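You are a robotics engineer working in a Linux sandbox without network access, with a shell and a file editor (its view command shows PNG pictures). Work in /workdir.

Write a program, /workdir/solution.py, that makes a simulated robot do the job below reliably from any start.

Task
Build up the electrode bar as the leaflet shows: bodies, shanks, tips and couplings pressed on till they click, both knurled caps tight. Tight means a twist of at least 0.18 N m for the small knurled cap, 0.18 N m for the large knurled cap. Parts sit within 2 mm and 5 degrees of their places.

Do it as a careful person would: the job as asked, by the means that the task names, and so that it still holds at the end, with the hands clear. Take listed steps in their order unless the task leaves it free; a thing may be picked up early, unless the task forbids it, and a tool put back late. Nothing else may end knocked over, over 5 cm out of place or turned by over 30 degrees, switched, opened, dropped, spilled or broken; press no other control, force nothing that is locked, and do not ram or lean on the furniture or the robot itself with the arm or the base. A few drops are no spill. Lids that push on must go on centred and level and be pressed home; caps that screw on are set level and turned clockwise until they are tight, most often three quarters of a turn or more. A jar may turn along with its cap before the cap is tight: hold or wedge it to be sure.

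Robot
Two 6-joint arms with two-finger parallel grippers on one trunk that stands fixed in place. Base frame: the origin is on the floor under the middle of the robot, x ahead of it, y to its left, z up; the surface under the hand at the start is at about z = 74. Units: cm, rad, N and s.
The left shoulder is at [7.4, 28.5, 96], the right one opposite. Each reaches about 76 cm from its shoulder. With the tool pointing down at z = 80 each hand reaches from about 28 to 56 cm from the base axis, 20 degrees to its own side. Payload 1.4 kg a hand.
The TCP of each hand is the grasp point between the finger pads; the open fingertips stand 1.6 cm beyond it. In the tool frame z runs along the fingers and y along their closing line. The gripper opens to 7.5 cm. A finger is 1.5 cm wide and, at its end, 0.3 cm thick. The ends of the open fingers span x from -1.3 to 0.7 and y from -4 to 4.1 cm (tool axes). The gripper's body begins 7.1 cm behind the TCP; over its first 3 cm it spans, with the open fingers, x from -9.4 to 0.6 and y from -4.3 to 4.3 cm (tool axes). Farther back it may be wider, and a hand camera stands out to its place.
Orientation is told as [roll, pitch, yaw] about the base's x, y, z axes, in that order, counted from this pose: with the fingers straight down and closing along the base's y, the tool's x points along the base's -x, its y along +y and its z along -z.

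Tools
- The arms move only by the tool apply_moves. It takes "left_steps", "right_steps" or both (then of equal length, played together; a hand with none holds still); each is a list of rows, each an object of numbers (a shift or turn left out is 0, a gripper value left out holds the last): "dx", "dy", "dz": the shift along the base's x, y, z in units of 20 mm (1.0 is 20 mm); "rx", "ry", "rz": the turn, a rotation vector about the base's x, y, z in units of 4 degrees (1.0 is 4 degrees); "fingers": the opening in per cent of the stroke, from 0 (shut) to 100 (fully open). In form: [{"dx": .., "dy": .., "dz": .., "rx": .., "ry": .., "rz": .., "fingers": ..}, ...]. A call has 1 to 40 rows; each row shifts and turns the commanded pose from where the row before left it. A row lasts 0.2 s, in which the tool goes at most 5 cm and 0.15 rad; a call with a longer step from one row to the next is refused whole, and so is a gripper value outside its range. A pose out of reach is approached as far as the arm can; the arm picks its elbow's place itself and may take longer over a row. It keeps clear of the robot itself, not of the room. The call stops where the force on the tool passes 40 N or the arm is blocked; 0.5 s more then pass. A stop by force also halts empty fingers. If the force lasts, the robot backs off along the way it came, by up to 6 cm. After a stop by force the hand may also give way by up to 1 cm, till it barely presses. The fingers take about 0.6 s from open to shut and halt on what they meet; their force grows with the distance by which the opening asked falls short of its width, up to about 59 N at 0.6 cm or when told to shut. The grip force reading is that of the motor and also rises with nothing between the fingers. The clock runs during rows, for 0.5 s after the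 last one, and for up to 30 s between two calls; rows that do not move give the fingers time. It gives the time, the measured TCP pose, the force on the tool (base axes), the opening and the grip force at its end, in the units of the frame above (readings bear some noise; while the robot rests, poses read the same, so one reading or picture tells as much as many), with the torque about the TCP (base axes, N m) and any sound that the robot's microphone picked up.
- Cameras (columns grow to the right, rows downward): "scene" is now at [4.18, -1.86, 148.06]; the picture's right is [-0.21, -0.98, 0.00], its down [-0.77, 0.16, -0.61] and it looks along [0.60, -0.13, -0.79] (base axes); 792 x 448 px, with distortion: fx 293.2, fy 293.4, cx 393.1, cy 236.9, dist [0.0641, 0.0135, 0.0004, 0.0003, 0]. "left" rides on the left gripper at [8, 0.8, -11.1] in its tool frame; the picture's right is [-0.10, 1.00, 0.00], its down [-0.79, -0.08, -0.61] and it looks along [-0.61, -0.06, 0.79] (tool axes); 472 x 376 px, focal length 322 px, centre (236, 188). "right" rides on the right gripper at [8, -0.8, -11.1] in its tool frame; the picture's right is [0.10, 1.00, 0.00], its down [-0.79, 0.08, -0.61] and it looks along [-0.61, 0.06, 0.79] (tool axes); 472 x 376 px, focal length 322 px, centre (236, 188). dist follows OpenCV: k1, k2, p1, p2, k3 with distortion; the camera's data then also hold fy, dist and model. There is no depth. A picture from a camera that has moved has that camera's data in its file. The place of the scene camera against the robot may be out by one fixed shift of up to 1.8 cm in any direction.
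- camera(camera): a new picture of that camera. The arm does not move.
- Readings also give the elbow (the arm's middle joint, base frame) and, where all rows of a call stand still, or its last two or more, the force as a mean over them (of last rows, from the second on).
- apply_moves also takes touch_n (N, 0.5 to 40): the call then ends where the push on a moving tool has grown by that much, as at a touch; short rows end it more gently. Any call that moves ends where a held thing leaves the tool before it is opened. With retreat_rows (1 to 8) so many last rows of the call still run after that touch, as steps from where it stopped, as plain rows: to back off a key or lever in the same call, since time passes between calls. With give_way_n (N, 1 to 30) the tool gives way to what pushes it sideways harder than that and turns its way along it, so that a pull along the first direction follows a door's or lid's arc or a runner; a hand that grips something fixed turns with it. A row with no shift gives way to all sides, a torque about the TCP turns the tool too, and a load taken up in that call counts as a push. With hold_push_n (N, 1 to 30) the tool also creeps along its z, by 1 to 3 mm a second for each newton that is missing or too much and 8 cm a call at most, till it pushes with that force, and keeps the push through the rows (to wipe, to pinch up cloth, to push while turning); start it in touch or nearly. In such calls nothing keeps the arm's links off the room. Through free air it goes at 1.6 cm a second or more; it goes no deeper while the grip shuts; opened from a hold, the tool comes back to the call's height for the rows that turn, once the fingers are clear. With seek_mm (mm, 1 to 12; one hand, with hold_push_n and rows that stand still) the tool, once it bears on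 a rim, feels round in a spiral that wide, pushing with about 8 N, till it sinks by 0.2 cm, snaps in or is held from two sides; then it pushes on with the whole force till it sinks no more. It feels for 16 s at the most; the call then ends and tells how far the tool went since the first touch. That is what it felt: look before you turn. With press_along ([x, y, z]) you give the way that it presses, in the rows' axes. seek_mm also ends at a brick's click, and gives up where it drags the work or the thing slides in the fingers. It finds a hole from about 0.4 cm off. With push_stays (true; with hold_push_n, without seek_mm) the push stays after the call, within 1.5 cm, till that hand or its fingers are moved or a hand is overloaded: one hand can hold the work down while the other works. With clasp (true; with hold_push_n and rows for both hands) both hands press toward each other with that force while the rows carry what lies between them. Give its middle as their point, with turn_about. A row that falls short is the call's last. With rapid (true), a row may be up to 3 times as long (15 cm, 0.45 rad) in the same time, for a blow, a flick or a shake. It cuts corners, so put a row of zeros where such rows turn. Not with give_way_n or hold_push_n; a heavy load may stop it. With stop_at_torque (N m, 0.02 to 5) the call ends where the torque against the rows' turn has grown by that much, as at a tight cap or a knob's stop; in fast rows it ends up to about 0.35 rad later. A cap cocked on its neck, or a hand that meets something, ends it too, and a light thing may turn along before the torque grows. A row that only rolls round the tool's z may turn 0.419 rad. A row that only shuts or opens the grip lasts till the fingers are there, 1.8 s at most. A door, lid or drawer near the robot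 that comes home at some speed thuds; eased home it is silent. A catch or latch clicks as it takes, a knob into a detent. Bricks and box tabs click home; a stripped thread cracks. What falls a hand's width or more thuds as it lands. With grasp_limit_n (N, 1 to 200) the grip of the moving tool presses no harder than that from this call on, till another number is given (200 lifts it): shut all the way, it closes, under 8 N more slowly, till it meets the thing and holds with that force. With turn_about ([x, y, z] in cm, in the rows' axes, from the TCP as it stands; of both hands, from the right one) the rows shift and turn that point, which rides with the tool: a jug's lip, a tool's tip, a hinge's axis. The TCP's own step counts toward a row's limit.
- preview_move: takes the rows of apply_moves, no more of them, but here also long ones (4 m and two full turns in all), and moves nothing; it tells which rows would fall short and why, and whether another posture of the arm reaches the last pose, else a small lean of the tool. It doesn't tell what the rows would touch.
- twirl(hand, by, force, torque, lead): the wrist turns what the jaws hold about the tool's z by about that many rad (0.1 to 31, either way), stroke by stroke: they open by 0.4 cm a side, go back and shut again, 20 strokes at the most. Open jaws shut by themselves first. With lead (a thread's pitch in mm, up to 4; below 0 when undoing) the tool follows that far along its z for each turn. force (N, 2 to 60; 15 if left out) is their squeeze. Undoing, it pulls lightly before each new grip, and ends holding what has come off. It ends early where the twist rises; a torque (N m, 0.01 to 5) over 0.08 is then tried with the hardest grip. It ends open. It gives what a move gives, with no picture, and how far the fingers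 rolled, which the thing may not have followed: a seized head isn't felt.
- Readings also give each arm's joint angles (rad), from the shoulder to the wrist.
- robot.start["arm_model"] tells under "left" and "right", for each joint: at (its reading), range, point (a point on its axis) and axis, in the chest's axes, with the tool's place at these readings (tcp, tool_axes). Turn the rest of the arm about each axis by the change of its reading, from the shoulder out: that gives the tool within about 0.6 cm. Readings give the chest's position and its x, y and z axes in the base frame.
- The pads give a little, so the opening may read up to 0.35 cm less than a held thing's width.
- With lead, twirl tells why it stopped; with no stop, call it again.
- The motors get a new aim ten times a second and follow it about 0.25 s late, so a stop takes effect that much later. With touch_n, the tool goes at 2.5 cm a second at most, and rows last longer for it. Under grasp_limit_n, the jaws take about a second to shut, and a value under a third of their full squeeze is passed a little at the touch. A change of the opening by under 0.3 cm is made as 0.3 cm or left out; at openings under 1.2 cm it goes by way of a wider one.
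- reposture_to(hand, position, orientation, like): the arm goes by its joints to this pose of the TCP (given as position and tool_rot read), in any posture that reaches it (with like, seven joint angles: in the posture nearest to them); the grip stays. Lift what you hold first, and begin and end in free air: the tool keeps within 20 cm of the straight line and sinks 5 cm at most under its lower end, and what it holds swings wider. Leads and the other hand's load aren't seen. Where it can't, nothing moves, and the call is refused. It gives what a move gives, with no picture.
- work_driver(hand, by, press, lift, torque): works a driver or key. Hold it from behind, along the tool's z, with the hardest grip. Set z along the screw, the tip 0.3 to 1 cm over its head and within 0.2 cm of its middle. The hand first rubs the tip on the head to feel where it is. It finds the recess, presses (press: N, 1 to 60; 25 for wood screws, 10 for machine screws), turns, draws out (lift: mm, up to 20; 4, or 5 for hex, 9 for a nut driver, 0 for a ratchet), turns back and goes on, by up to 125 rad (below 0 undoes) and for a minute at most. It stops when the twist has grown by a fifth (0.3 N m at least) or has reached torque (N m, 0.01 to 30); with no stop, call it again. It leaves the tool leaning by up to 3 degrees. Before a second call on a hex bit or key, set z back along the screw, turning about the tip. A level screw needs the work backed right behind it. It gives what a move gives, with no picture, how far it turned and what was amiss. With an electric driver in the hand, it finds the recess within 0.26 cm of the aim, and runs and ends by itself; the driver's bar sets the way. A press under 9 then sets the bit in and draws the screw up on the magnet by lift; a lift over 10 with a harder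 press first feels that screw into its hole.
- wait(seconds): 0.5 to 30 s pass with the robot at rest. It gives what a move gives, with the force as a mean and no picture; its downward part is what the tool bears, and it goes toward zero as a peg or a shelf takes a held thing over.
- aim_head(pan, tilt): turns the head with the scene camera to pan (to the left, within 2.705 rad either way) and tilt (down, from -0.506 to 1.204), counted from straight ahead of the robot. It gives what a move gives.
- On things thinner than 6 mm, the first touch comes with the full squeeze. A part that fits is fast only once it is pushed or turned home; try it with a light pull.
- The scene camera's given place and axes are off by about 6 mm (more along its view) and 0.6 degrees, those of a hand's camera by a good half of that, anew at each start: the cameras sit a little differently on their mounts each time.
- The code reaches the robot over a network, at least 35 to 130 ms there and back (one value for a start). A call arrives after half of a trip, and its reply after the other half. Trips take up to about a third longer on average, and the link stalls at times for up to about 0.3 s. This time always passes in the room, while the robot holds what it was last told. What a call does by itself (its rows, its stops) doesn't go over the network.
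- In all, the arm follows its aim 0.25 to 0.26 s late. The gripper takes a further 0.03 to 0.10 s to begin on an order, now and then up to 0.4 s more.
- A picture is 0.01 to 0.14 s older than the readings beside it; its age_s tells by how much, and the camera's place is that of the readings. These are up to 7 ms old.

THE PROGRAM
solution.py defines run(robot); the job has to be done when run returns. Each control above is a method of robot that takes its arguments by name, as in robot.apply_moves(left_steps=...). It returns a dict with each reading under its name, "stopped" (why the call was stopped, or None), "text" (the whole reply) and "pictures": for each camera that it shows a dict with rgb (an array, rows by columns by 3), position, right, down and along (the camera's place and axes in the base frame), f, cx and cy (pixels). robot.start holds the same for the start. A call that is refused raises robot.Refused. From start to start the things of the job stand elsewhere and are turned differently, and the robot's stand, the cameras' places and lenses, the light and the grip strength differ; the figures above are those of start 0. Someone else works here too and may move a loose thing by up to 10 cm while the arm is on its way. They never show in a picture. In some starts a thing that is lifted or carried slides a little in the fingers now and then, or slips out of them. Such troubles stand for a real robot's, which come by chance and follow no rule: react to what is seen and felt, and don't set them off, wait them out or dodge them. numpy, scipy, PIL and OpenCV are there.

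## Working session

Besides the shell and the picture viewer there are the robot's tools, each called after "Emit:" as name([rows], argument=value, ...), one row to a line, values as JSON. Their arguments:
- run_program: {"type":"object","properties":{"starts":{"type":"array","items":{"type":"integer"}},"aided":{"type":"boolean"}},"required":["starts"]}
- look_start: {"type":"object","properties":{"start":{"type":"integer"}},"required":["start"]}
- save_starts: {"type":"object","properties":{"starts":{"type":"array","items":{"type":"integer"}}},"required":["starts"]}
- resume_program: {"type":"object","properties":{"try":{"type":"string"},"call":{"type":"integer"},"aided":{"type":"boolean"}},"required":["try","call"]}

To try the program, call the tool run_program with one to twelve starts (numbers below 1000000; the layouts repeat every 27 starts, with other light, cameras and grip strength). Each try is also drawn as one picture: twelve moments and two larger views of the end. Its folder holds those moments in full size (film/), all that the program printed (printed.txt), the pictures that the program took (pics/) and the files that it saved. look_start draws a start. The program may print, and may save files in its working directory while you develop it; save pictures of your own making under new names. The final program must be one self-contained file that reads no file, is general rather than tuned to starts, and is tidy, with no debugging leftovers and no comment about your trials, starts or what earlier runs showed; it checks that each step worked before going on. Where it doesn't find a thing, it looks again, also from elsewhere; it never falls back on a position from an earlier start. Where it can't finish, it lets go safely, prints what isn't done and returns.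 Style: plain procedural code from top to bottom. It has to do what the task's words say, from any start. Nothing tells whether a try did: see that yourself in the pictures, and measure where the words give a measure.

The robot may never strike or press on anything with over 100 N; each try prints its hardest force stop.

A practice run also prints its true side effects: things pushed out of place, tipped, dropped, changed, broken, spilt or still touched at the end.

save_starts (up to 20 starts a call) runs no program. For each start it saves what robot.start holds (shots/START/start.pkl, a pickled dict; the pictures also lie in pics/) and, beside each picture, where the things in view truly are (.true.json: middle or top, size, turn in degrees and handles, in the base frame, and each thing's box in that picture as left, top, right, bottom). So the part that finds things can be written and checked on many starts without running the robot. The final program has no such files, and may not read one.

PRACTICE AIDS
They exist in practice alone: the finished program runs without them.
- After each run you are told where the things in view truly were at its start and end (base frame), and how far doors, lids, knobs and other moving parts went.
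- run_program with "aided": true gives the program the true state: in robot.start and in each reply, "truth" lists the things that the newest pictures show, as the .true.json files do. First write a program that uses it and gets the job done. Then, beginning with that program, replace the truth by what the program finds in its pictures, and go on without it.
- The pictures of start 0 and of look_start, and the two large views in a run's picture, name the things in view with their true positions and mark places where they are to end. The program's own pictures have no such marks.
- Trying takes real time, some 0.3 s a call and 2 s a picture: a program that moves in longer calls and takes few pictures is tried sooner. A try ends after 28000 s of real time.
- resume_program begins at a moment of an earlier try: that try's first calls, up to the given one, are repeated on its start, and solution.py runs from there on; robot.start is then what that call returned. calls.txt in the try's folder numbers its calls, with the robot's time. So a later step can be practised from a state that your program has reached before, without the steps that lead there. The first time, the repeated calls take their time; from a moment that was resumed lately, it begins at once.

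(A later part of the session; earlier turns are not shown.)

```bash
cd /workdir; cat src/p6_look.py src/p7_act.py | head -c 29000
```

```text
# ---------------------------------------------------------------------------------------------- looking round

def wake(robot):
    WORLD.update(robot=robot, lens={}, clicks=0, popped=False, failed=[], sweeps=0)
    for name, shape in SHAPES.items():
        THINGS[name] = dict(shape, name=name, state='lost', pos=np.zeros(3), rot=np.eye(3), sunk=0.0, upset=False)
    for hand in SIDE:
        ARM[hand] = dict(offset=np.zeros(6), shift=np.zeros(3), slack=np.zeros(6), trim=np.zeros(6), mount=nominal_mount(hand),
                         sightings=[], calibrated=False, held=None, weight=0.0, bearing=np.zeros(3))
    note(robot.start)
    for hand, arm in ARM.items():
        arm['command'] = arm['read']
        view = make_view(hand, robot.start['pictures'][hand])
        WORLD['lens'][hand] = dict(f=view['f'], centre=view['centre'], dist=None, size=view['image'].shape[:2])
        fit_mount(hand, [view])


def look(hand, points, distance, earlier=(), gap=0.0):
    """Takes a picture of these points with an empty hand."""
    park(OTHER[hand])
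    for _ in range(4):
        station = viewpoint(hand, points, distance, earlier, gap)
        try:
            travel(hand, *station, gap)
        except Trouble:
            WORLD['failed'].append(WORLD['aim'])
            continue
        stay(hand, 1)
        return photograph(hand)
    raise Trouble(f"the {hand} hand can't get to a place to look from")


def patch(middle, half):
    """Points on the bench round a place."""
    steps = np.linspace(-half, half, 5)
    return np.array([(middle[0] + x, middle[1] + y, TABLE + 1.5) for x in steps for y in steps])


def nearer_hand(point):
    return 'left' if point[1] > 0 else 'right'


def find_furniture(scene):
    """Finds the leaflet and the holders in a picture from the head."""
    place_view(scene)
    for name in FURNITURE:
        THINGS[name]['state'] = 'lost'
    for name in FURNITURE:
        search([name], [scene])
    map_bench()


def calibrate_hand(hand):
    """Looks at the bar from several sides to learn where the hand truly is. Gives the pictures."""
    arm, views = ARM[hand], []
    line = np.stack(np.meshgrid((-3, 3), np.linspace(-16, 16, 9), [BAR_TOP]), -1).reshape(-1, 3)
    for distance, gap in ((33, 7.5), (28, 1.4), (26, 3.5), (26, 1.4), (30, 1.4), (34, 1.4), (24, 2.5), (32, 2.5), (28, 2.5)):
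        near = line[line[:, 1] * SIDE[hand] > (-20 if distance > 29 else -5)]
        views.append(look(hand, carried(*WORLD['bar'], near), distance, views, gap))
        fit_mount(hand, views)
        place_view(views[-1])
        sight_bar(views[-1], arm_mask(views[-1], 6))
        calibrate()
        arm['calibrated'] = len(arm['sightings']) > 3
        if arm['calibrated']:
            return views
    raise Trouble(f"the {hand} hand can't be calibrated")


def shows(view, points):
    """Which of these points a picture shows well."""
    near = np.linalg.norm(points - view['pos'], axis=1) < 48
    return near & unmasked(framed(arm_mask(view, 10)), project(view, points)) & in_sight(points, view['pos'])


def sweep(hand, views):
    """Adds pictures till each free spot of the bench on this hand's side is in two of them."""
    x, y = np.meshgrid(np.arange(29, 77, 2.5), WORLD['bar'][0][1] + np.arange(-47.5, 46, 2.5))
    spots = np.stack([x, y, np.full(x.shape, TABLE + 1.2)], -1).reshape(-1, 3)
    spots = spots[(spots[:, 1] * SIDE[hand] > 0) & in_reach(spots, 72)]
    spots = spots[WORLD['heights'][(*heights_at(spots), 2)] < TABLE + 1]
    near = np.linalg.norm(spots[:, None] - spots, axis=2) < 13
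    shown = [shows(view, spots) for view in views]
    need = 2.0 - sum(shown, np.zeros(len(spots)))
    for _ in range(12):
        wanted = near @ np.maximum(need, 0) ** 2
        if wanted.max() < 7:
            return
        chosen = near[wanted.argmax()] & (need > 0)
        earlier = [view for view, seen in zip(views, shown) if seen[chosen].mean() > 0.5]
        views.append(look(hand, spots[chosen], (30, 25, 35)[WORLD['sweeps'] % 3], earlier))
        shown.append(shows(views[-1], spots))
        need -= np.maximum(shown[-1], 0.4 * chosen)


def review(view):
    """Loose things are lost where a picture shows the bare bench in their place, and nothing of their colour near it."""
    bare = evidence(view, 'bench') > 0
    for thing in THINGS.values():
        distance = np.linalg.norm(middle_of(thing) - view['pos'])
        if thing['state'] == 'loose' and thing['name'] != 'leaflet' and distance < 36 and in_picture(view, middle_of(thing), -2):
            area = paint(np.zeros(bare.shape, np.uint8), view, pieces_of(thing))
            left = (evidence(view, thing['colour']) > 0)[grown(area, int(view['f'] / distance)) > 0].sum()
            if bare[area > 0].mean() > 0.6 and left < 0.25 * area.sum():
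                print('  review lost', thing['name'], off_truth(thing), snap(view, thing))  #D
                thing['state'] = 'lost'


def look_round():
    """Turns the head till it sees the bar. Gives that picture."""
    for pan in (-0.1, -0.5, 0.3):
        note(WORLD['robot'].aim_head(pan=pan, tilt=0.98))
        scene = photograph('scene')
        if find_bar(scene):
            return scene
    raise Trouble('the bar is nowhere to be seen')


def survey():
    """Calibrates both hands and finds everything on the bench."""
    for hand in ('right', 'left'):
        must(play(hand, jointwise(hand, ARM[hand]['q'], readings_for(hand, *parking(hand)))))
    scene, views = look_round(), []
    find_furniture(scene)
    for hand in ARM:
        views += calibrate_hand(hand)
        for view in views:
            place_view(view)
        find_furniture(scene)
        sweep(hand, views)
    for name in FURNITURE:
        THINGS[name].update(settle(THINGS[name], views + [scene]))
    search(list(STEPS), views)
    found = [middle_of(thing)[:2] for thing in THINGS.values() if thing['state'] == 'loose' and thing['name'] != 'leaflet']
    WORLD['floor'] = ConvexHull(np.vstack(found + [bar_pieces()[1][:, :2]])).equations
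    map_bench()


def lost_things():
    return [name for name, thing in THINGS.items() if thing['state'] == 'lost' and name != 'leaflet']


def find_again(thing):
    """Looks for a lost thing where it was last, then round that place, then all over the bench."""
    last = middle_of(THINGS['black holder'] if 'tube' in thing['name'] and not thing['pos'].any() else thing)
    views = []
    map_bench()
    for half, distance in ((6, 22), (12, 32), (12, 28)) if last[0] > 20 else ():
        views.append(look(nearer_hand(last), patch(last, half), distance, views))
        review(views[-1])
        thing['upset'] |= len(views) == 3
        search(lost_things(), views)
        if thing['state'] != 'lost':
            return
    for hand in ARM:
        park(hand)
    find_furniture(photograph('scene'))
    WORLD['sweeps'] += 1
    for hand in (nearer_hand(last), OTHER[nearer_hand(last)]):
        sweep(hand, views)
        thing['upset'] |= WORLD['sweeps'] > 1
        search(lost_things(), views)
        if thing['state'] != 'lost':
            return
    raise Trouble(f"the {thing['name']} is nowhere to be seen")


def examine(thing):
    """Takes close looks at a loose part, till it is plain how it lies. If it isn't there, it is lost."""
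    views = []
    for _ in range(3):
        map_bench()
        points = np.vstack(pieces_of(thing))[::7]
        views.append(look(nearer_hand(points[0]), points + 0.3 * UP, 19, views))
        review(views[-1])
        found = settle(thing, views)
        print('  examine', fmt(middle_of(found)), 'fit %.2f seen %.2f lead %.2f' % (found['fit'], found['seen'], found['lead']), off_truth(found), snap(views[-1], found))  #D
        plain = found['fit'] > 0.5 and found['seen'] > 0.4
        if plain:
            thing.update(found, state='loose', examined=True)
        sure = found['lead'] > 0.1 and (len(views) > 1 or thing['sunk'] or not near_blocks(points))
        if sure if plain else found['seen'] > 0.4:
            break
    if not plain:
        thing['state'] = 'lost'
    search(lost_things(), views)


# ---------------------------------------------------------------------------------------------- handling

def raised(station, height):
    return station[0] + height * UP, station[1]


def track(thing):
    """Sets a held part's pose from its hand's."""
    thing['pos'], thing['rot'] = compose(pose(holder_of(thing)), *thing['grasp'])
    return thing


def tool_for(thing, grasp, near):
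    """The tool pose that holds the part by this grasp, turned round its axis as little as can be from a given one."""
    axis = (near[1] @ grasp[1])[:, 2]
    tilt = np.cross(axis, thing['rot'][:, 2])
    rot = turn(unit(tilt) * angle_between(axis, thing['rot'][:, 2])) @ near[1]
    return thing['pos'] - rot @ grasp[0], rot


def between_fingers(tool, thing):
    """The part's pose in the tool frame, once the fingers have centred it. Taken askew, it is likely to stay so."""
    pos, rot = relative(tool, thing['pos'], thing['rot'])
    if askew((pos, rot)):
        return pos, rot
    return pos * [1, 0, 1], about(1, np.arctan2(rot[0, 2], rot[2, 2]))


def slipped_out(thing):
    return ARM[holder_of(thing)]['gap'] < 2 * thing['drums'][:, 2].min() - 0.35


def measure_held(thing, view, least=0.0):
    """Finds how a part sits in the fingers, from the picture of the hand that holds it. A change under the least is none."""
    if slipped_out(thing):
        raise Trouble(f"the {thing['name']} has slipped out")
    tool = view['tools'][view['name']]
    track(thing)
    mask = clutter(view, thing)[0]
    if thing['colour'] != 'ceramic':
        mask &= ~arm_mask(view, 4) | grown(mask & ~arm_mask(view, 4), 6)
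    both = np.kron(np.eye(2), tool[1])
    prior = both @ spread(0.25, 0.08, 0.25, 0.01, 0.05, 0.01) @ both.T
    guesses = [thing, refine(thing, view, prior, (0.4, 0.25, 0.15), mask)]
    found = max((sharpen(guess, view, prior, thing, 0 * mask) for guess in guesses), key=lambda guess: guess['fit'])
    print('  held %.2f' % found['fit'], fmt(change_of(thing, found)[:3] @ tool[1]), '%.1fdeg' % np.degrees(change_of(thing, found)[3:] @ tool[1][:, 1]), off_truth(found), snap(view, found))  #D
    if found['fit'] > 0.5 and np.linalg.norm(found['pos'] - thing['pos']) >= least:
        thing['grasp'] = relative(tool, found['pos'], found['rot'])


def take(thing, hold):
    """Shuts a hand on a part, after a last look at it from between the fingers."""
    hand, arm = hold['hand'], ARM[hold['hand']]
    park(OTHER[hand])
    map_bench()
    travel(hand, *backed(*hold['tool'], BACK_OFF), hold['gap'])
    reach(hand, *backed(*hold['tool'], BACK_OFF), 0.3)
    view = photograph(hand)
    if thing['state'] == 'loose':
        found = refine(thing, view, resting_prior(thing, 0.2))
        fit = found['fit']  #D
        if found['fit'] < 0.5:
            print('  take failed', fit, snap(view, found))  #D
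            thing['examined'] = False
            raise Trouble(f"the {thing['name']} isn't between the fingers")
        found = sharpen(found, view, resting_prior(thing, 0.2), thing, arm_mask(view))
        print('  take %.2f %.2f' % (fit, found['fit']), fmt(change_of(thing, found)[:3]), off_truth(found), snap(view, found))  #D
    else:
        found = dict(thing, **dict(zip(('pos', 'rot'), compose(local_bar(view), *relative(WORLD['bar'], thing['pos'], thing['rot'])))))
    tool = tool_for(found, hold['grasp']['pose'], hold['tool'])
    reach(hand, *backed(*tool, 1.5), 0.2, step=1.0)
    reach(hand, *tool, 0.15, step=0.8)
    grasp = between_fingers(pose(hand), found)
    rough, width = np.isnan(hold['grasp']['slant']), hold['grasp']['width']
    must(stay(hand, 1, 0.0, grasp_limit_n=20 if askew(grasp) else 200))
    show(hand, 'shut %.2f' % width, tool)  #D
    if not (2 * thing['drums'][:, 2].min() if rough else width) - 0.3 < arm['gap'] < width + 0.3 + rough:
        thing.update(examined=False, upset=True, state='lost' if arm['gap'] < 0.3 else thing['state'])
        back_away(hand, max(hold['gap'], arm['gap'] + 0.9))
        raise Trouble(f"the fingers didn't close on the {thing['name']}")
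    thing['grasp'] = grasp
    arm.update(held=thing['name'], bearing=grasp[0] + grasp[1] @ thing['middle'])


def loosen(hand, gap, push=0.0):
    """Eases off to a light push and opens the fingers."""
    arm = ARM[hand]
    arm.update(weight=-push, trim=np.zeros(6))
    eased = command_for(hand, arm['q'])
    play(hand, straight(arm['command'], eased, 1.0) + [eased])
    stay(hand, 1, gap)
    arm['weight'] = 0.0


def back_away(hand, gap, push=0.0):
    """Lets go and draws the fingers back."""
    ARM[hand]['held'] = None
    loosen(hand, gap, push)
    move(hand, *backed(*pose(hand), BACK_OFF), step=1.0)


def pick(thing, hold):
    hand = hold['hand']
    take(thing, hold)
    height = lift_of(thing)
    thing.update(state='held', sunk=0.0)
    ARM[hand]['weight'] = weight_of(thing)
    must(move(hand, *raised(pose(hand), height), step=0.8, pause=2))
    measure_held(thing, photograph(hand))


def set_down(thing, hold, place):
    """Puts a held part on the bench, to be taken anew."""
    hand = hold['hand']
    travel(hand, *raised(hold['tool'], 2))
    reach(hand, *raised(hold['tool'], 2), 0.3)
    measure_held(thing, photograph(hand))
    tool = tool_for(place, thing['grasp'], hold['tool'])
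    reach(hand, *raised(tool, 0.7), 0.2, step=0.8)
    must(move(hand, *raised(tool, -0.5), step=0.3, pause=1))
    show(hand, 'down', tool)  #D
    middle = middle_of(track(thing))
    thing.update(placed(thing, np.r_[middle[:2], middle_of(place)[2]], place['rot']), state='loose', examined=False)
    thing['upset'] |= askew(thing['grasp']) or stands(thing)
    back_away(hand, hold['gap'])


def local_bar(view):
    """The bar's pose as a hand's picture shows it. Near this posture it cancels what the arm's model misses."""
    mask = arm_mask(view, 4)
    for thing in THINGS.values():
        if thing['state'] != 'lost' and thing['name'] != 'leaflet':
            mask |= grown(paint(np.zeros_like(mask), view, pieces_of(track(thing) if holder_of(thing) else thing)), 4)
    camera = sight_bar(view, mask)
    if camera is None:
        print('  no sighting')  #D
        return WORLD['bar']
    calibrate()
    place_view(view)
    return compose((view['pos'], view['rot']), *inverted(camera['pos'], camera['rot']))


CAP_PITCH, TIGHT = 0.15, 0.3
OFFSETS = np.stack(np.meshgrid(*[np.linspace(-0.8, 0.8, 41)] * 2, [0.0]), -1)[:, :, 0]


def bear_down(hand, station, force):
    """Pushes straight down with about this force, at a pose in which the held part is stopped."""
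    arm = ARM[hand]
    weight, arm['weight'] = arm['weight'], -force
    command = command_for(hand, readings_for(hand, *station))
    arm['weight'] = weight
    return play(hand, straight(arm['command'], command, 0.7) + [command] * 4)


def snug(thing):
    return thing['name'].endswith(('tip', 'coupling'))


def peck(thing, hold, seat, entry):
    """Lowers a held part from just over a rim. Gives where it lands and how high over its seat. A snug one needs a push to start."""
    hand = hold['hand']
    tool = tool_for(seat, thing['grasp'], hold['tool'])
    reach(hand, *raised(tool, entry + 0.55), 0.09, thing['grasp'][0], 0.3)
    before = track(thing)['pos'] - seat['pos']  #D
    must(move(hand, *raised(tool, max(entry - 1.0, -0.3)), step=0.2, pause=1))
    landing = track(thing)['pos']
    for force in (6, 11) if snug(thing) else ():
        must(bear_down(hand, pose(hand), force))
    print('  peck', entry, fmt((seat['pos'] - seat_of(thing['name'])['pos'])[:2]), 'from', fmt(before), 'to', fmt(track(thing)['pos'] - seat['pos']), 'F', fmt(ARM[hand]['force']))  #D
    return landing, track(thing)['pos'][2] - seat['pos'][2]


def draw_up(thing, seat, entry):
    """Lifts a held part straight off a rim, and looks whether it has shifted in the fingers."""
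    hand = holder_of(thing)
    ARM[hand]['trim'] = np.zeros(6)
    must(move(hand, *raised(pose(hand), max(entry + 0.6 - (track(thing)['pos'] - seat['pos'])[2], 0.4)), step=0.4, pause=1))
    measure_held(thing, photograph(hand), 0.13)


def feel_for(thing, hold, seat, entry):
    """Tries a held part on a rim till it goes in, each time where the opening is now most likely. Gives the seat as found."""
    ahead = unit(np.cross(hold['tool'][1][:, 1], UP))
    limit = entry - 0.45
    if snug(thing):
        limit = peck(thing, hold, dict(seat, pos=seat['pos'] + 0.6 * np.cross(UP, ahead)), entry)[1] - 0.28
        draw_up(thing, seat, entry)
    belief = (1 + ((OFFSETS ** 2).sum(-1) - 0.4 * (OFFSETS @ ahead) ** 2) / 0.25 ** 2) ** -2.5
    for _ in range(30):
        likely = np.unravel_index(cv2.GaussianBlur(belief, (0, 0), 2.5).argmax(), belief.shape)
        aim = dict(seat, pos=seat['pos'] + OFFSETS[likely])
        landing, height = peck(thing, hold, aim, entry)
        if height < limit or clicks_owed() < 0:
            return aim
        for miss, share in ((landing, 0.8), (aim['pos'], 0.4)):
            belief *= 1 - share * np.exp(-((seat['pos'] + OFFSETS - miss)[..., :2] ** 2).sum(-1) / 0.16 ** 2)
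        draw_up(thing, seat, entry)
    draw_up(thing, seat, seat['entries'][0] + 0.7)
    raise Trouble(f"the {thing['name']} doesn't go in")


def insert(thing, hold):
    """Lowers a held part into or onto its place. It is let go there unless it can be pressed home in this hold."""
    hand = hold['hand']
    _, _, entries, fastening = STEPS[thing['name']]
    travel(hand, *raised(hold['tool'], entries[0] + 1.3))
    reach(hand, *raised(hold['tool'], entries[0] + 1.3), 0.3)
    view = photograph(hand)
    seat = seat_of(thing['name'], local_bar(view))
    print('  seat', fmt(seat['pos'] - seat_of(thing['name'])['pos']), fmt(np.degrees(seat['rot'][:2, 2])))  #D
    measure_held(thing, view)
    for entry in entries:
        seat = feel_for(thing, hold, seat, entry)
    if not snug(thing):
        must(move(hand, *raised(tool_for(seat, thing['grasp'], hold['tool']), -0.5), step=0.4, pause=1))
    print('  in', fmt(track(thing)['pos'] - seat['pos']), 'F', fmt(ARM[hand]['force']))  #D
    thing.update(seat_of(thing['name']), state='set')
    if fastening != 'press' or lever(*pose(hand)) > 8:
        back_away(hand, hold['gap'])
        photograph(hand)  #D
        print('  left', off_truth(thing))  #D


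def check(thing):
    """Looks whether a part that was let go is right down in its place. If it stands higher, it is to be taken again."""
    hand, views, fits = WORLD['aim'][0], [], []
    lifts, prior = np.arange(-0.3, thing['entries'][0] + 0.3, 0.3), spread(0.08, 0.08, 0.08, 0.02, 0.02, 0.1)
    map_bench()
    for _ in range(4):
        views.append(look(hand, np.vstack(pieces_of(thing))[::7] + 0.5 * UP, 17, views) if views else photograph(hand))
        view, mask = views[-1], arm_mask(views[-1])
        seat = seat_of(thing['name'], local_bar(view))
        guesses = [dict(seat, pos=seat['pos'] + lift * UP, sunk=max(seat['sunk'] - lift, 0.0) * (seat['sunk'] > 0)) for lift in lifts]
        found = [refine(guess, view, prior, (0.25, 0.15, 0.15), mask) if thing['colour'] == 'yellow' else sharpen(guess, view, prior, guess, mask)
                 for guess in guesses]
        fits.append([guess['fit'] * (guess['seen'] > 0.3) for guess in found])
        print('  check', fmt(fits[-1]), '%.2f' % found[1]['seen'], fmt(change_of(seat, found[1])[:3]), off_truth(thing), snap(view, found[1]))  #D
        lead = np.sum(fits, 0)[lifts < 0.4].max() - np.sum(fits, 0)[lifts > 0.8].max()
        if np.max(fits, 0)[lifts < 0.4].max() > 0.72 and lead > 0.08:
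            return
    if np.max(fits) < 0.68:
        thing.update(state='lost', upset=True)
    elif lead < -0.3:
        thing.update(guesses[np.sum(fits, 0).argmax()], state='stuck')
    if thing['state'] != 'set':
        raise Trouble(f"the {thing['name']} isn't down in its place")


def clicks_owed():
    return sum(THINGS[name]['state'] == 'mounted' and step[3] == 'press' for name, step in STEPS.items()) - WORLD['clicks']


def push_home(thing):
    """Pushes a part straight down, harder and harder, till no click is missing."""
    if not holder_of(thing):
        take(thing, pressing_hold(thing))
    hand = holder_of(thing)
    station = pose(hand)
    r0 = ARM[hand]['read'][0]; print('  lever %.1f reach %.1f' % (lever(*station), np.linalg.norm(station[0][:2] - [6, 30 * SIDE[hand]])))  #D
    for force in (10, 15, 19, 23, 27, 30, 33, 36):
        if clicks_owed() < 0:
            break
        reply = bear_down(hand, station, force)
        print('  press', force, fmt(ARM[hand]['force']), fmt(reply[hand + '_moment']), 'moved', fmt(ARM[hand]['read'][0] - r0))  #D
        if reply['stopped'] or np.linalg.norm(ARM[hand]['force']) > 35:
            break
    ARM[hand]['q'] = readings_for(hand, *station)
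    back_away(hand, 2 * grip_drum(thing)[2] + 1.2, 2.0)
    photograph(hand)  #D
    print('  left', off_truth(thing))  #D


def press(thing):
    """Presses a part on till it clicks, and others again if one has popped loose. At a second failure it is taken off."""
    if holder_of(thing) or clicks_owed() >= 0:
        push_home(thing)
    tops = {step[0]: THINGS[name] for name, step in STEPS.items() if THINGS[name]['state'] == 'mounted' and step[3]}
    tops.pop(STEPS[thing['name']][0], None)
    for top in sorted(tops.values(), key=lambda top: np.linalg.norm(top['pos'] - thing['pos'])):
        if WORLD['popped'] and clicks_owed() >= 0 and thing.get('pressed'):
            push_home(top)
    if clicks_owed() >= 0:
        thing['pressed'] = thing.get('pressed', 0) + 1
        if thing['pressed'] % 2 == 0:
            thing['state'] = 'stuck'
        raise Trouble(f"the {thing['name']} didn't click")
    WORLD['popped'] = False


def advance(thing):
    """Does the next thing that a part needs."""
    if thing['state'] == 'lost':
        find_again(thing)
    elif thing['state'] == 'set':
        for step in {'press': [press], 'screw': [check, screw], None: [check]}[STEPS[thing['name']][3]]:
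            step(thing)
        thing['state'] = 'mounted'
    elif thing['state'] == 'loose' and not thing.get('examined'):
        examine(thing)
    else:
        leg = plan(thing, seat_of(thing['name']), holder_of(thing))
        print('  plan', described(leg))  #D
        if np.isinf(leg['cost']):
            raise Trouble(f"there is no way to bring the {thing['name']} to its place")
        if thing['state'] != 'held':
            pick(thing, leg['pick'])
        elif leg['place'] is None:
            insert(thing, leg['drop'])
        else:
            set_down(thing, leg['drop'], leg['place'])


def recover(thing):
    """After a step that failed: finds out whether a held part is still there, and gets the hand clear."""
    hand = holder_of(thing)
    if hand and slipped_out(thing):
        track(thing).update(state='lost', upset=True)
        ARM[hand].update(held=None, weight=0.0)
    elif hand and thing['state'] == 'held':
        move(hand, *raised(pose(hand), 1.5), step=0.8, pause=2)
        measure_held(thing, photograph(hand))
    for hand, arm in ARM.items():
        if arm['held'] and THINGS[arm['held']]['state'] != 'held':
            back_away(hand, arm['gap'] + 1.2)
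    if thing['state'] == 'set' and STEPS[thing['name']][3] == 'press':
        check(thing)


def mount(thing):
    """Sees a part through to its place. What goes wrong is tried again in another way, but not for ever."""
    step, troubles = advance, []
    for _ in range(70):
        try:
            if thing['state'] == 'set': save(thing['name'] + ' set')  #D
            step(thing)
            step = advance
        except Trouble as trouble:
            print('  TROUBLE', trouble, WORLD['robot'].n)  #D
            WORLD['failed'].append(WORLD['aim'])
            step, troubles = recover, troubles + [trouble]
        if thing['state'] == 'mounted':
            return
        if len(troubles) > 8:
            raise troubles[-1]
    raise Trouble(f"the {thing['name']} doesn't get to its place")


def screw(thing):
    """Turns a cap clockwise, stroke by stroke. Where the twist rises, it goes on by small steps till the cap is tight."""
    hold, stroke = turning_hold(thing)
    print('  turning', hold['hand'], np.degrees(hold['grasp']['slant']), hold['grasp']['level'], hold['cost'], np.degrees(stroke))  #D
    take(thing, hold)
    hand, arm = hold['hand'], ARM[hold['hand']]
    pos, rot = pose(hand)
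    axis = pos + rot @ arm['bearing']
    angles = np.arange(0, stroke, 0.05)
    twist = 0.0
    for _ in range(int(5 * 2 * np.pi / stroke)):
        arc = [(axis + spin @ (pos - axis), spin @ rot) for spin in about(2, -angles)]
        arm['weight'] = -4.0
        commands = [command_for(hand, readings_for(hand, *station)) for station in arc]
        play(hand, commands[:1])
        if play(hand, commands[::2] + commands[-1:], stop_at_torque=TIGHT)['stopped']:
            done = int(-turn_vector(pose(hand)[1] @ rot.T)[2] / 0.05)
            for command in commands[done + 1:done + 11]:
                twist = max(twist, play(hand, [command] * 3)[hand + '_moment'][2])
                print('    twist', twist, fmt(arm['force']))  #D
                if twist > 1.4 * TIGHT:
                    break
        turned = -turn_vector(pose(hand)[1] @ rot.T)[2]
        thing['turned'] = thing.get('turned', 0.0) + turned
        print('  stroke %.0f %.0f' % (np.degrees(turned), np.degrees(thing['turned'])), fmt(arm['force']), '%.2f' % (pose(hand)[0] - pos)[2])  #D
        if twist > 1.15 * TIGHT:
            break
        loosen(hand, hold['gap'])
        follow(hand, arc[int(turned / 0.05)::-3])
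        pos = pos - CAP_PITCH * turned / (2 * np.pi) * UP
        reach(hand, pos, rot, 0.15)
        must(stay(hand, 1, 0.0))
    back_away(hand, hold['gap'])
    photograph(hand)  #D
    print('  left', off_truth(thing), true_of(thing['name']))  #D
    if twist < TIGHT:
        raise Trouble(f"the {thing['name']} doesn't get tight")


# ---------------------------------------------------------------------------------------------- the job

def clear_away(hand):
    """Puts what a hand still holds on the bench, and takes the hand out of the way."""
    thing = THINGS.get(ARM[hand]['held'])
    map_bench()
    if thing and thing['state'] == 'held' and not slipped_out(thing):
        places, costs = free_places(thing)
        table = holds(hand, places, [present_grasp(thing)], 2, LEVEL)
        costs = costs + table['cost'][:, 0].min(1)
        if np.isfinite(costs.min()):
            set_down(thing, hold_in(table, costs.argmin(), 0), places[costs.argmin()])
    if ARM[hand]['held']:
        back_away(hand, ARM[hand]['gap'] + 1.2)
    park(hand)


def run(robot):
    wake(robot)
    try:
        survey()
        report(); save('survey')  #D
        for name in STEPS:
            print('==', name, 't', robot.t)  #D
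            mount(THINGS[name])
            save(name)  #D
    except (Trouble, robot.Refused) as trouble:
        print('Stopped:', trouble)
    for hand in ARM if 'heights' in WORLD else ():
        try:
            clear_away(hand)
        except (Trouble, robot.Refused) as trouble:
            print(f"The {hand} hand isn't parked:", trouble)
    undone = [name for name in STEPS if THINGS[name]['state'] != 'mounted']
    print('Not done: ' + ', '.join(undone) if undone else 'The electrode bar is built.')
    final()  #D
```

```bash
cd /workdir; cat src/p6_look.py src/p7_act.py | tail -c +29001; cat tmp/calb.py; cat tmp/calfit2.py; grep -n "shift'\]" src/*.py lib.py dev_x1.py harness.py tmp/*.py | cut -c1-150
```

```text
import sys,glob; sys.path.insert(0,'/workdir')
from lib import *
for run in sys.argv[1:]:
    R=records(run); rb=Replay(run); WORLD.clear(); ARM.clear(); THINGS.clear(); wake(rb)
    n, w, a, t = pickle.load(open(f'/workdir/runs/{run}/state_survey.pkl', 'rb'))
    views={'left':[],'right':[]}; out={'left':'','right':''}
    for i,(name,k,r) in enumerate(R[1:n+1],1):
        note(r)
        if name!='camera': continue
        h=k['camera']; v=make_view(h,r['pictures'][h])
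        if h=='scene':
            if 'bar' not in WORLD: find_bar(v)
            continue
        arm=ARM[h]
        if len(arm['sightings'])>3 or len(views[h])>5: continue
        views[h].append(v); fit_mount(h,views[h]); place_view(v); sight_bar(v,arm_mask(v,6)); calibrate(); arm['calibrated']=len(arm['sightings'])>3
        f=sorted(WORLD['last fits'])[::-1]; o=[x for x in f if abs(x[1]-f[0][1])>0.35]
        out[h]+=' %.2f/%.2f(%+.1f)'%(f[0][0],o[0][0] if o else 0,f[0][1])
    for h in ARM: print(run[9:].ljust(2),h[0],out[h],'dshift',fmt(ARM[h]['shift']-a[h]['shift']-WORLD['bar'][0]+w['bar'][0]))
import sys,re,glob; sys.path.insert(0,'/workdir')
from lib import *
from scipy.optimize import least_squares
D=pickle.load(open('tmp/caldata.pkl','rb'))
def model(h,q,x,use):
    qq=q+x[:6]
    if 'flex' in use:
        _,_,pts,_=chain(h,q); rr=np.hypot(pts[:,0]-6,pts[:,1]-30*SIDE[h])
        qq=qq+np.radians([0,.35*(rr[2]+rr[4]-40)/50,.65*(rr[4]-rr[2]-20)/25,0,0,0])
    if 'free' in use:
        _,_,pts,_=chain(h,q); rr=np.hypot(pts[:,0]-6,pts[:,1]-30*SIDE[h])
        qq=qq+np.radians([0,x[23]*(rr[2]+rr[4]-40)/50,x[24]*(rr[4]-rr[2]-20)/25,0,0,0])
    p,r=forward(h,qq)
    if 'plane' in use: p=p+about(2,-SIDE[h]*q[0])@x[9:12]
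    if 'tool' in use: p=p+r@x[14:17]
    if 'tilt' in use:
        t=turn(np.r_[x[12:14],0]); c=np.array([45,0,80.]); p=c+t@(p-c); r=t@r
    if 'base' in use: p=p+x[6:9]
    return p,r
uses=['base tilt']; P=[]
tot={u:[] for u in uses}
for run,rows in D.items():
    n,w,a,t=pickle.load(open(f'runs/{run}/state_end.pkl','rb'))
    bar=(np.r_[np.round(w['bar'][0][:2]),74],np.eye(3))
    for h in rows:
        if len(rows[h])<9: continue
        sg=a[h]['sightings']; sg=sg[:4]+sg[4::max(1,len(sg)//12)] if not run.endswith('17') else []
        mp,mr=a[h]['mount']
        def res(x,use):
            out=[]
            for q,g,c in rows[h]:
                p,r=model(h,q,x,use); out.append((p+r@g-c)/.08)
            for q,cp,cr,cov in sg:
                p,r=model(h,q,x,use); e=np.r_[p+r@(mp+x[17:20])-bar[0]-cp,turn_vector(r@turn(x[20:23])@mr@cr.T)]
                out.append(np.linalg.cholesky(np.linalg.inv(cov+np.diag([.06**2]*3+[.0025**2]*3))).T@e)
            return np.r_[np.concatenate(out),x/np.r_[.012,.025,.02,.05,.05,.05,[1.5]*6,.02,.02,[.5]*3,[.15]*3,[.005]*3,1,1]]
        s=''
        for u in uses:
            x0=least_squares(res,np.zeros(25),args=(u,),method='lm',max_nfev=80).x; f=least_squares(res,x0,args=(u,),loss='soft_l1',max_nfev=6,x_scale='jac'); tot[u].append(2*f.cost); s+=' %4.0f'%(2*f.cost)
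            if 'tilt' in u: s+=fmt(np.degrees(f.x[12:14]))
            home=np.array([35,25*SIDE[h],90.]); qh=inverse(h,home,TOOL_DOWN); e=model(h,qh,f.x,u)[0]-home
            st=pickle.load(open(f'runs/{run}/log.pkl','rb'))[2]; ps=np.array(st[h+'_position']); rs=Rotation.from_euler('xyz',st[h+'_tool_rot']).as_matrix()@TOOL_DOWN
            e2=model(h,inverse(h,ps,rs),f.x,u)[0]-ps
            P.append(np.r_[np.degrees(f.x[:6]),np.degrees(f.x[12:14])*[SIDE[h],1],e*[1,SIDE[h],1],e2*[1,SIDE[h],1]]); s+=fmt(np.degrees(f.x[:6]))+fmt(e)+fmt(e2)
        print(run[9:].ljust(2),h[0],3*len(rows[h])+6*len(sg),s,flush=True)
print({u:round(sum(v)) for u,v in tot.items()})

P=np.array(P); print(fmt(P.mean(0))); print(fmt(P.std(0))); print(np.round(np.corrcoef(P.T)[[1,2,6,7]],1))
src/p1_base.py:122:    return pos + ARM[hand]['shift'], rot, points + ARM[hand]['shift'], axes
src/p1_base.py:127:    return inverse(hand, pos - ARM[hand]['shift'], rot) - ARM[hand]['offset']
src/p2_cam.py:374:            arm['offset'], arm['shift'] = arm['offset'] + change[:6], arm['shift'] + change[6:9]
dev_x1.py:40:    for h, a in ARM.items(): print(h, len(a['sightings']), fmt(np.degrees(a['offset'])), fmt(a['shift']), fmt(a['mount'][0]))
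tmp/a17.py:20:for h,a in ARM.items(): print(h,fmt(np.degrees(a['offset'])),fmt(a['shift']),fmt(a['mount'][0]))
tmp/calb.py:19:    for h in ARM: print(run[9:].ljust(2),h[0],out[h],'dshift',fmt(ARM[h]['shift']-a[h]['shift']-WORLD['bar'][0]+w['bar'][0]))
tmp/caldata.py:32:        if run.endswith('15'): print('   cal',fmt(np.degrees(ARM[h]['offset'])),fmt(ARM[h]['shift']))
tmp/t15.py:4:for h in ARM: ARM[h]['offset']*=0; ARM[h]['shift']*=0
tmp/why3.py:4:print(fmt(ARM['left']['shift']),fmt(np.degrees(ARM['left']['offset'])), fmt(WORLD['bar'][0]))
```

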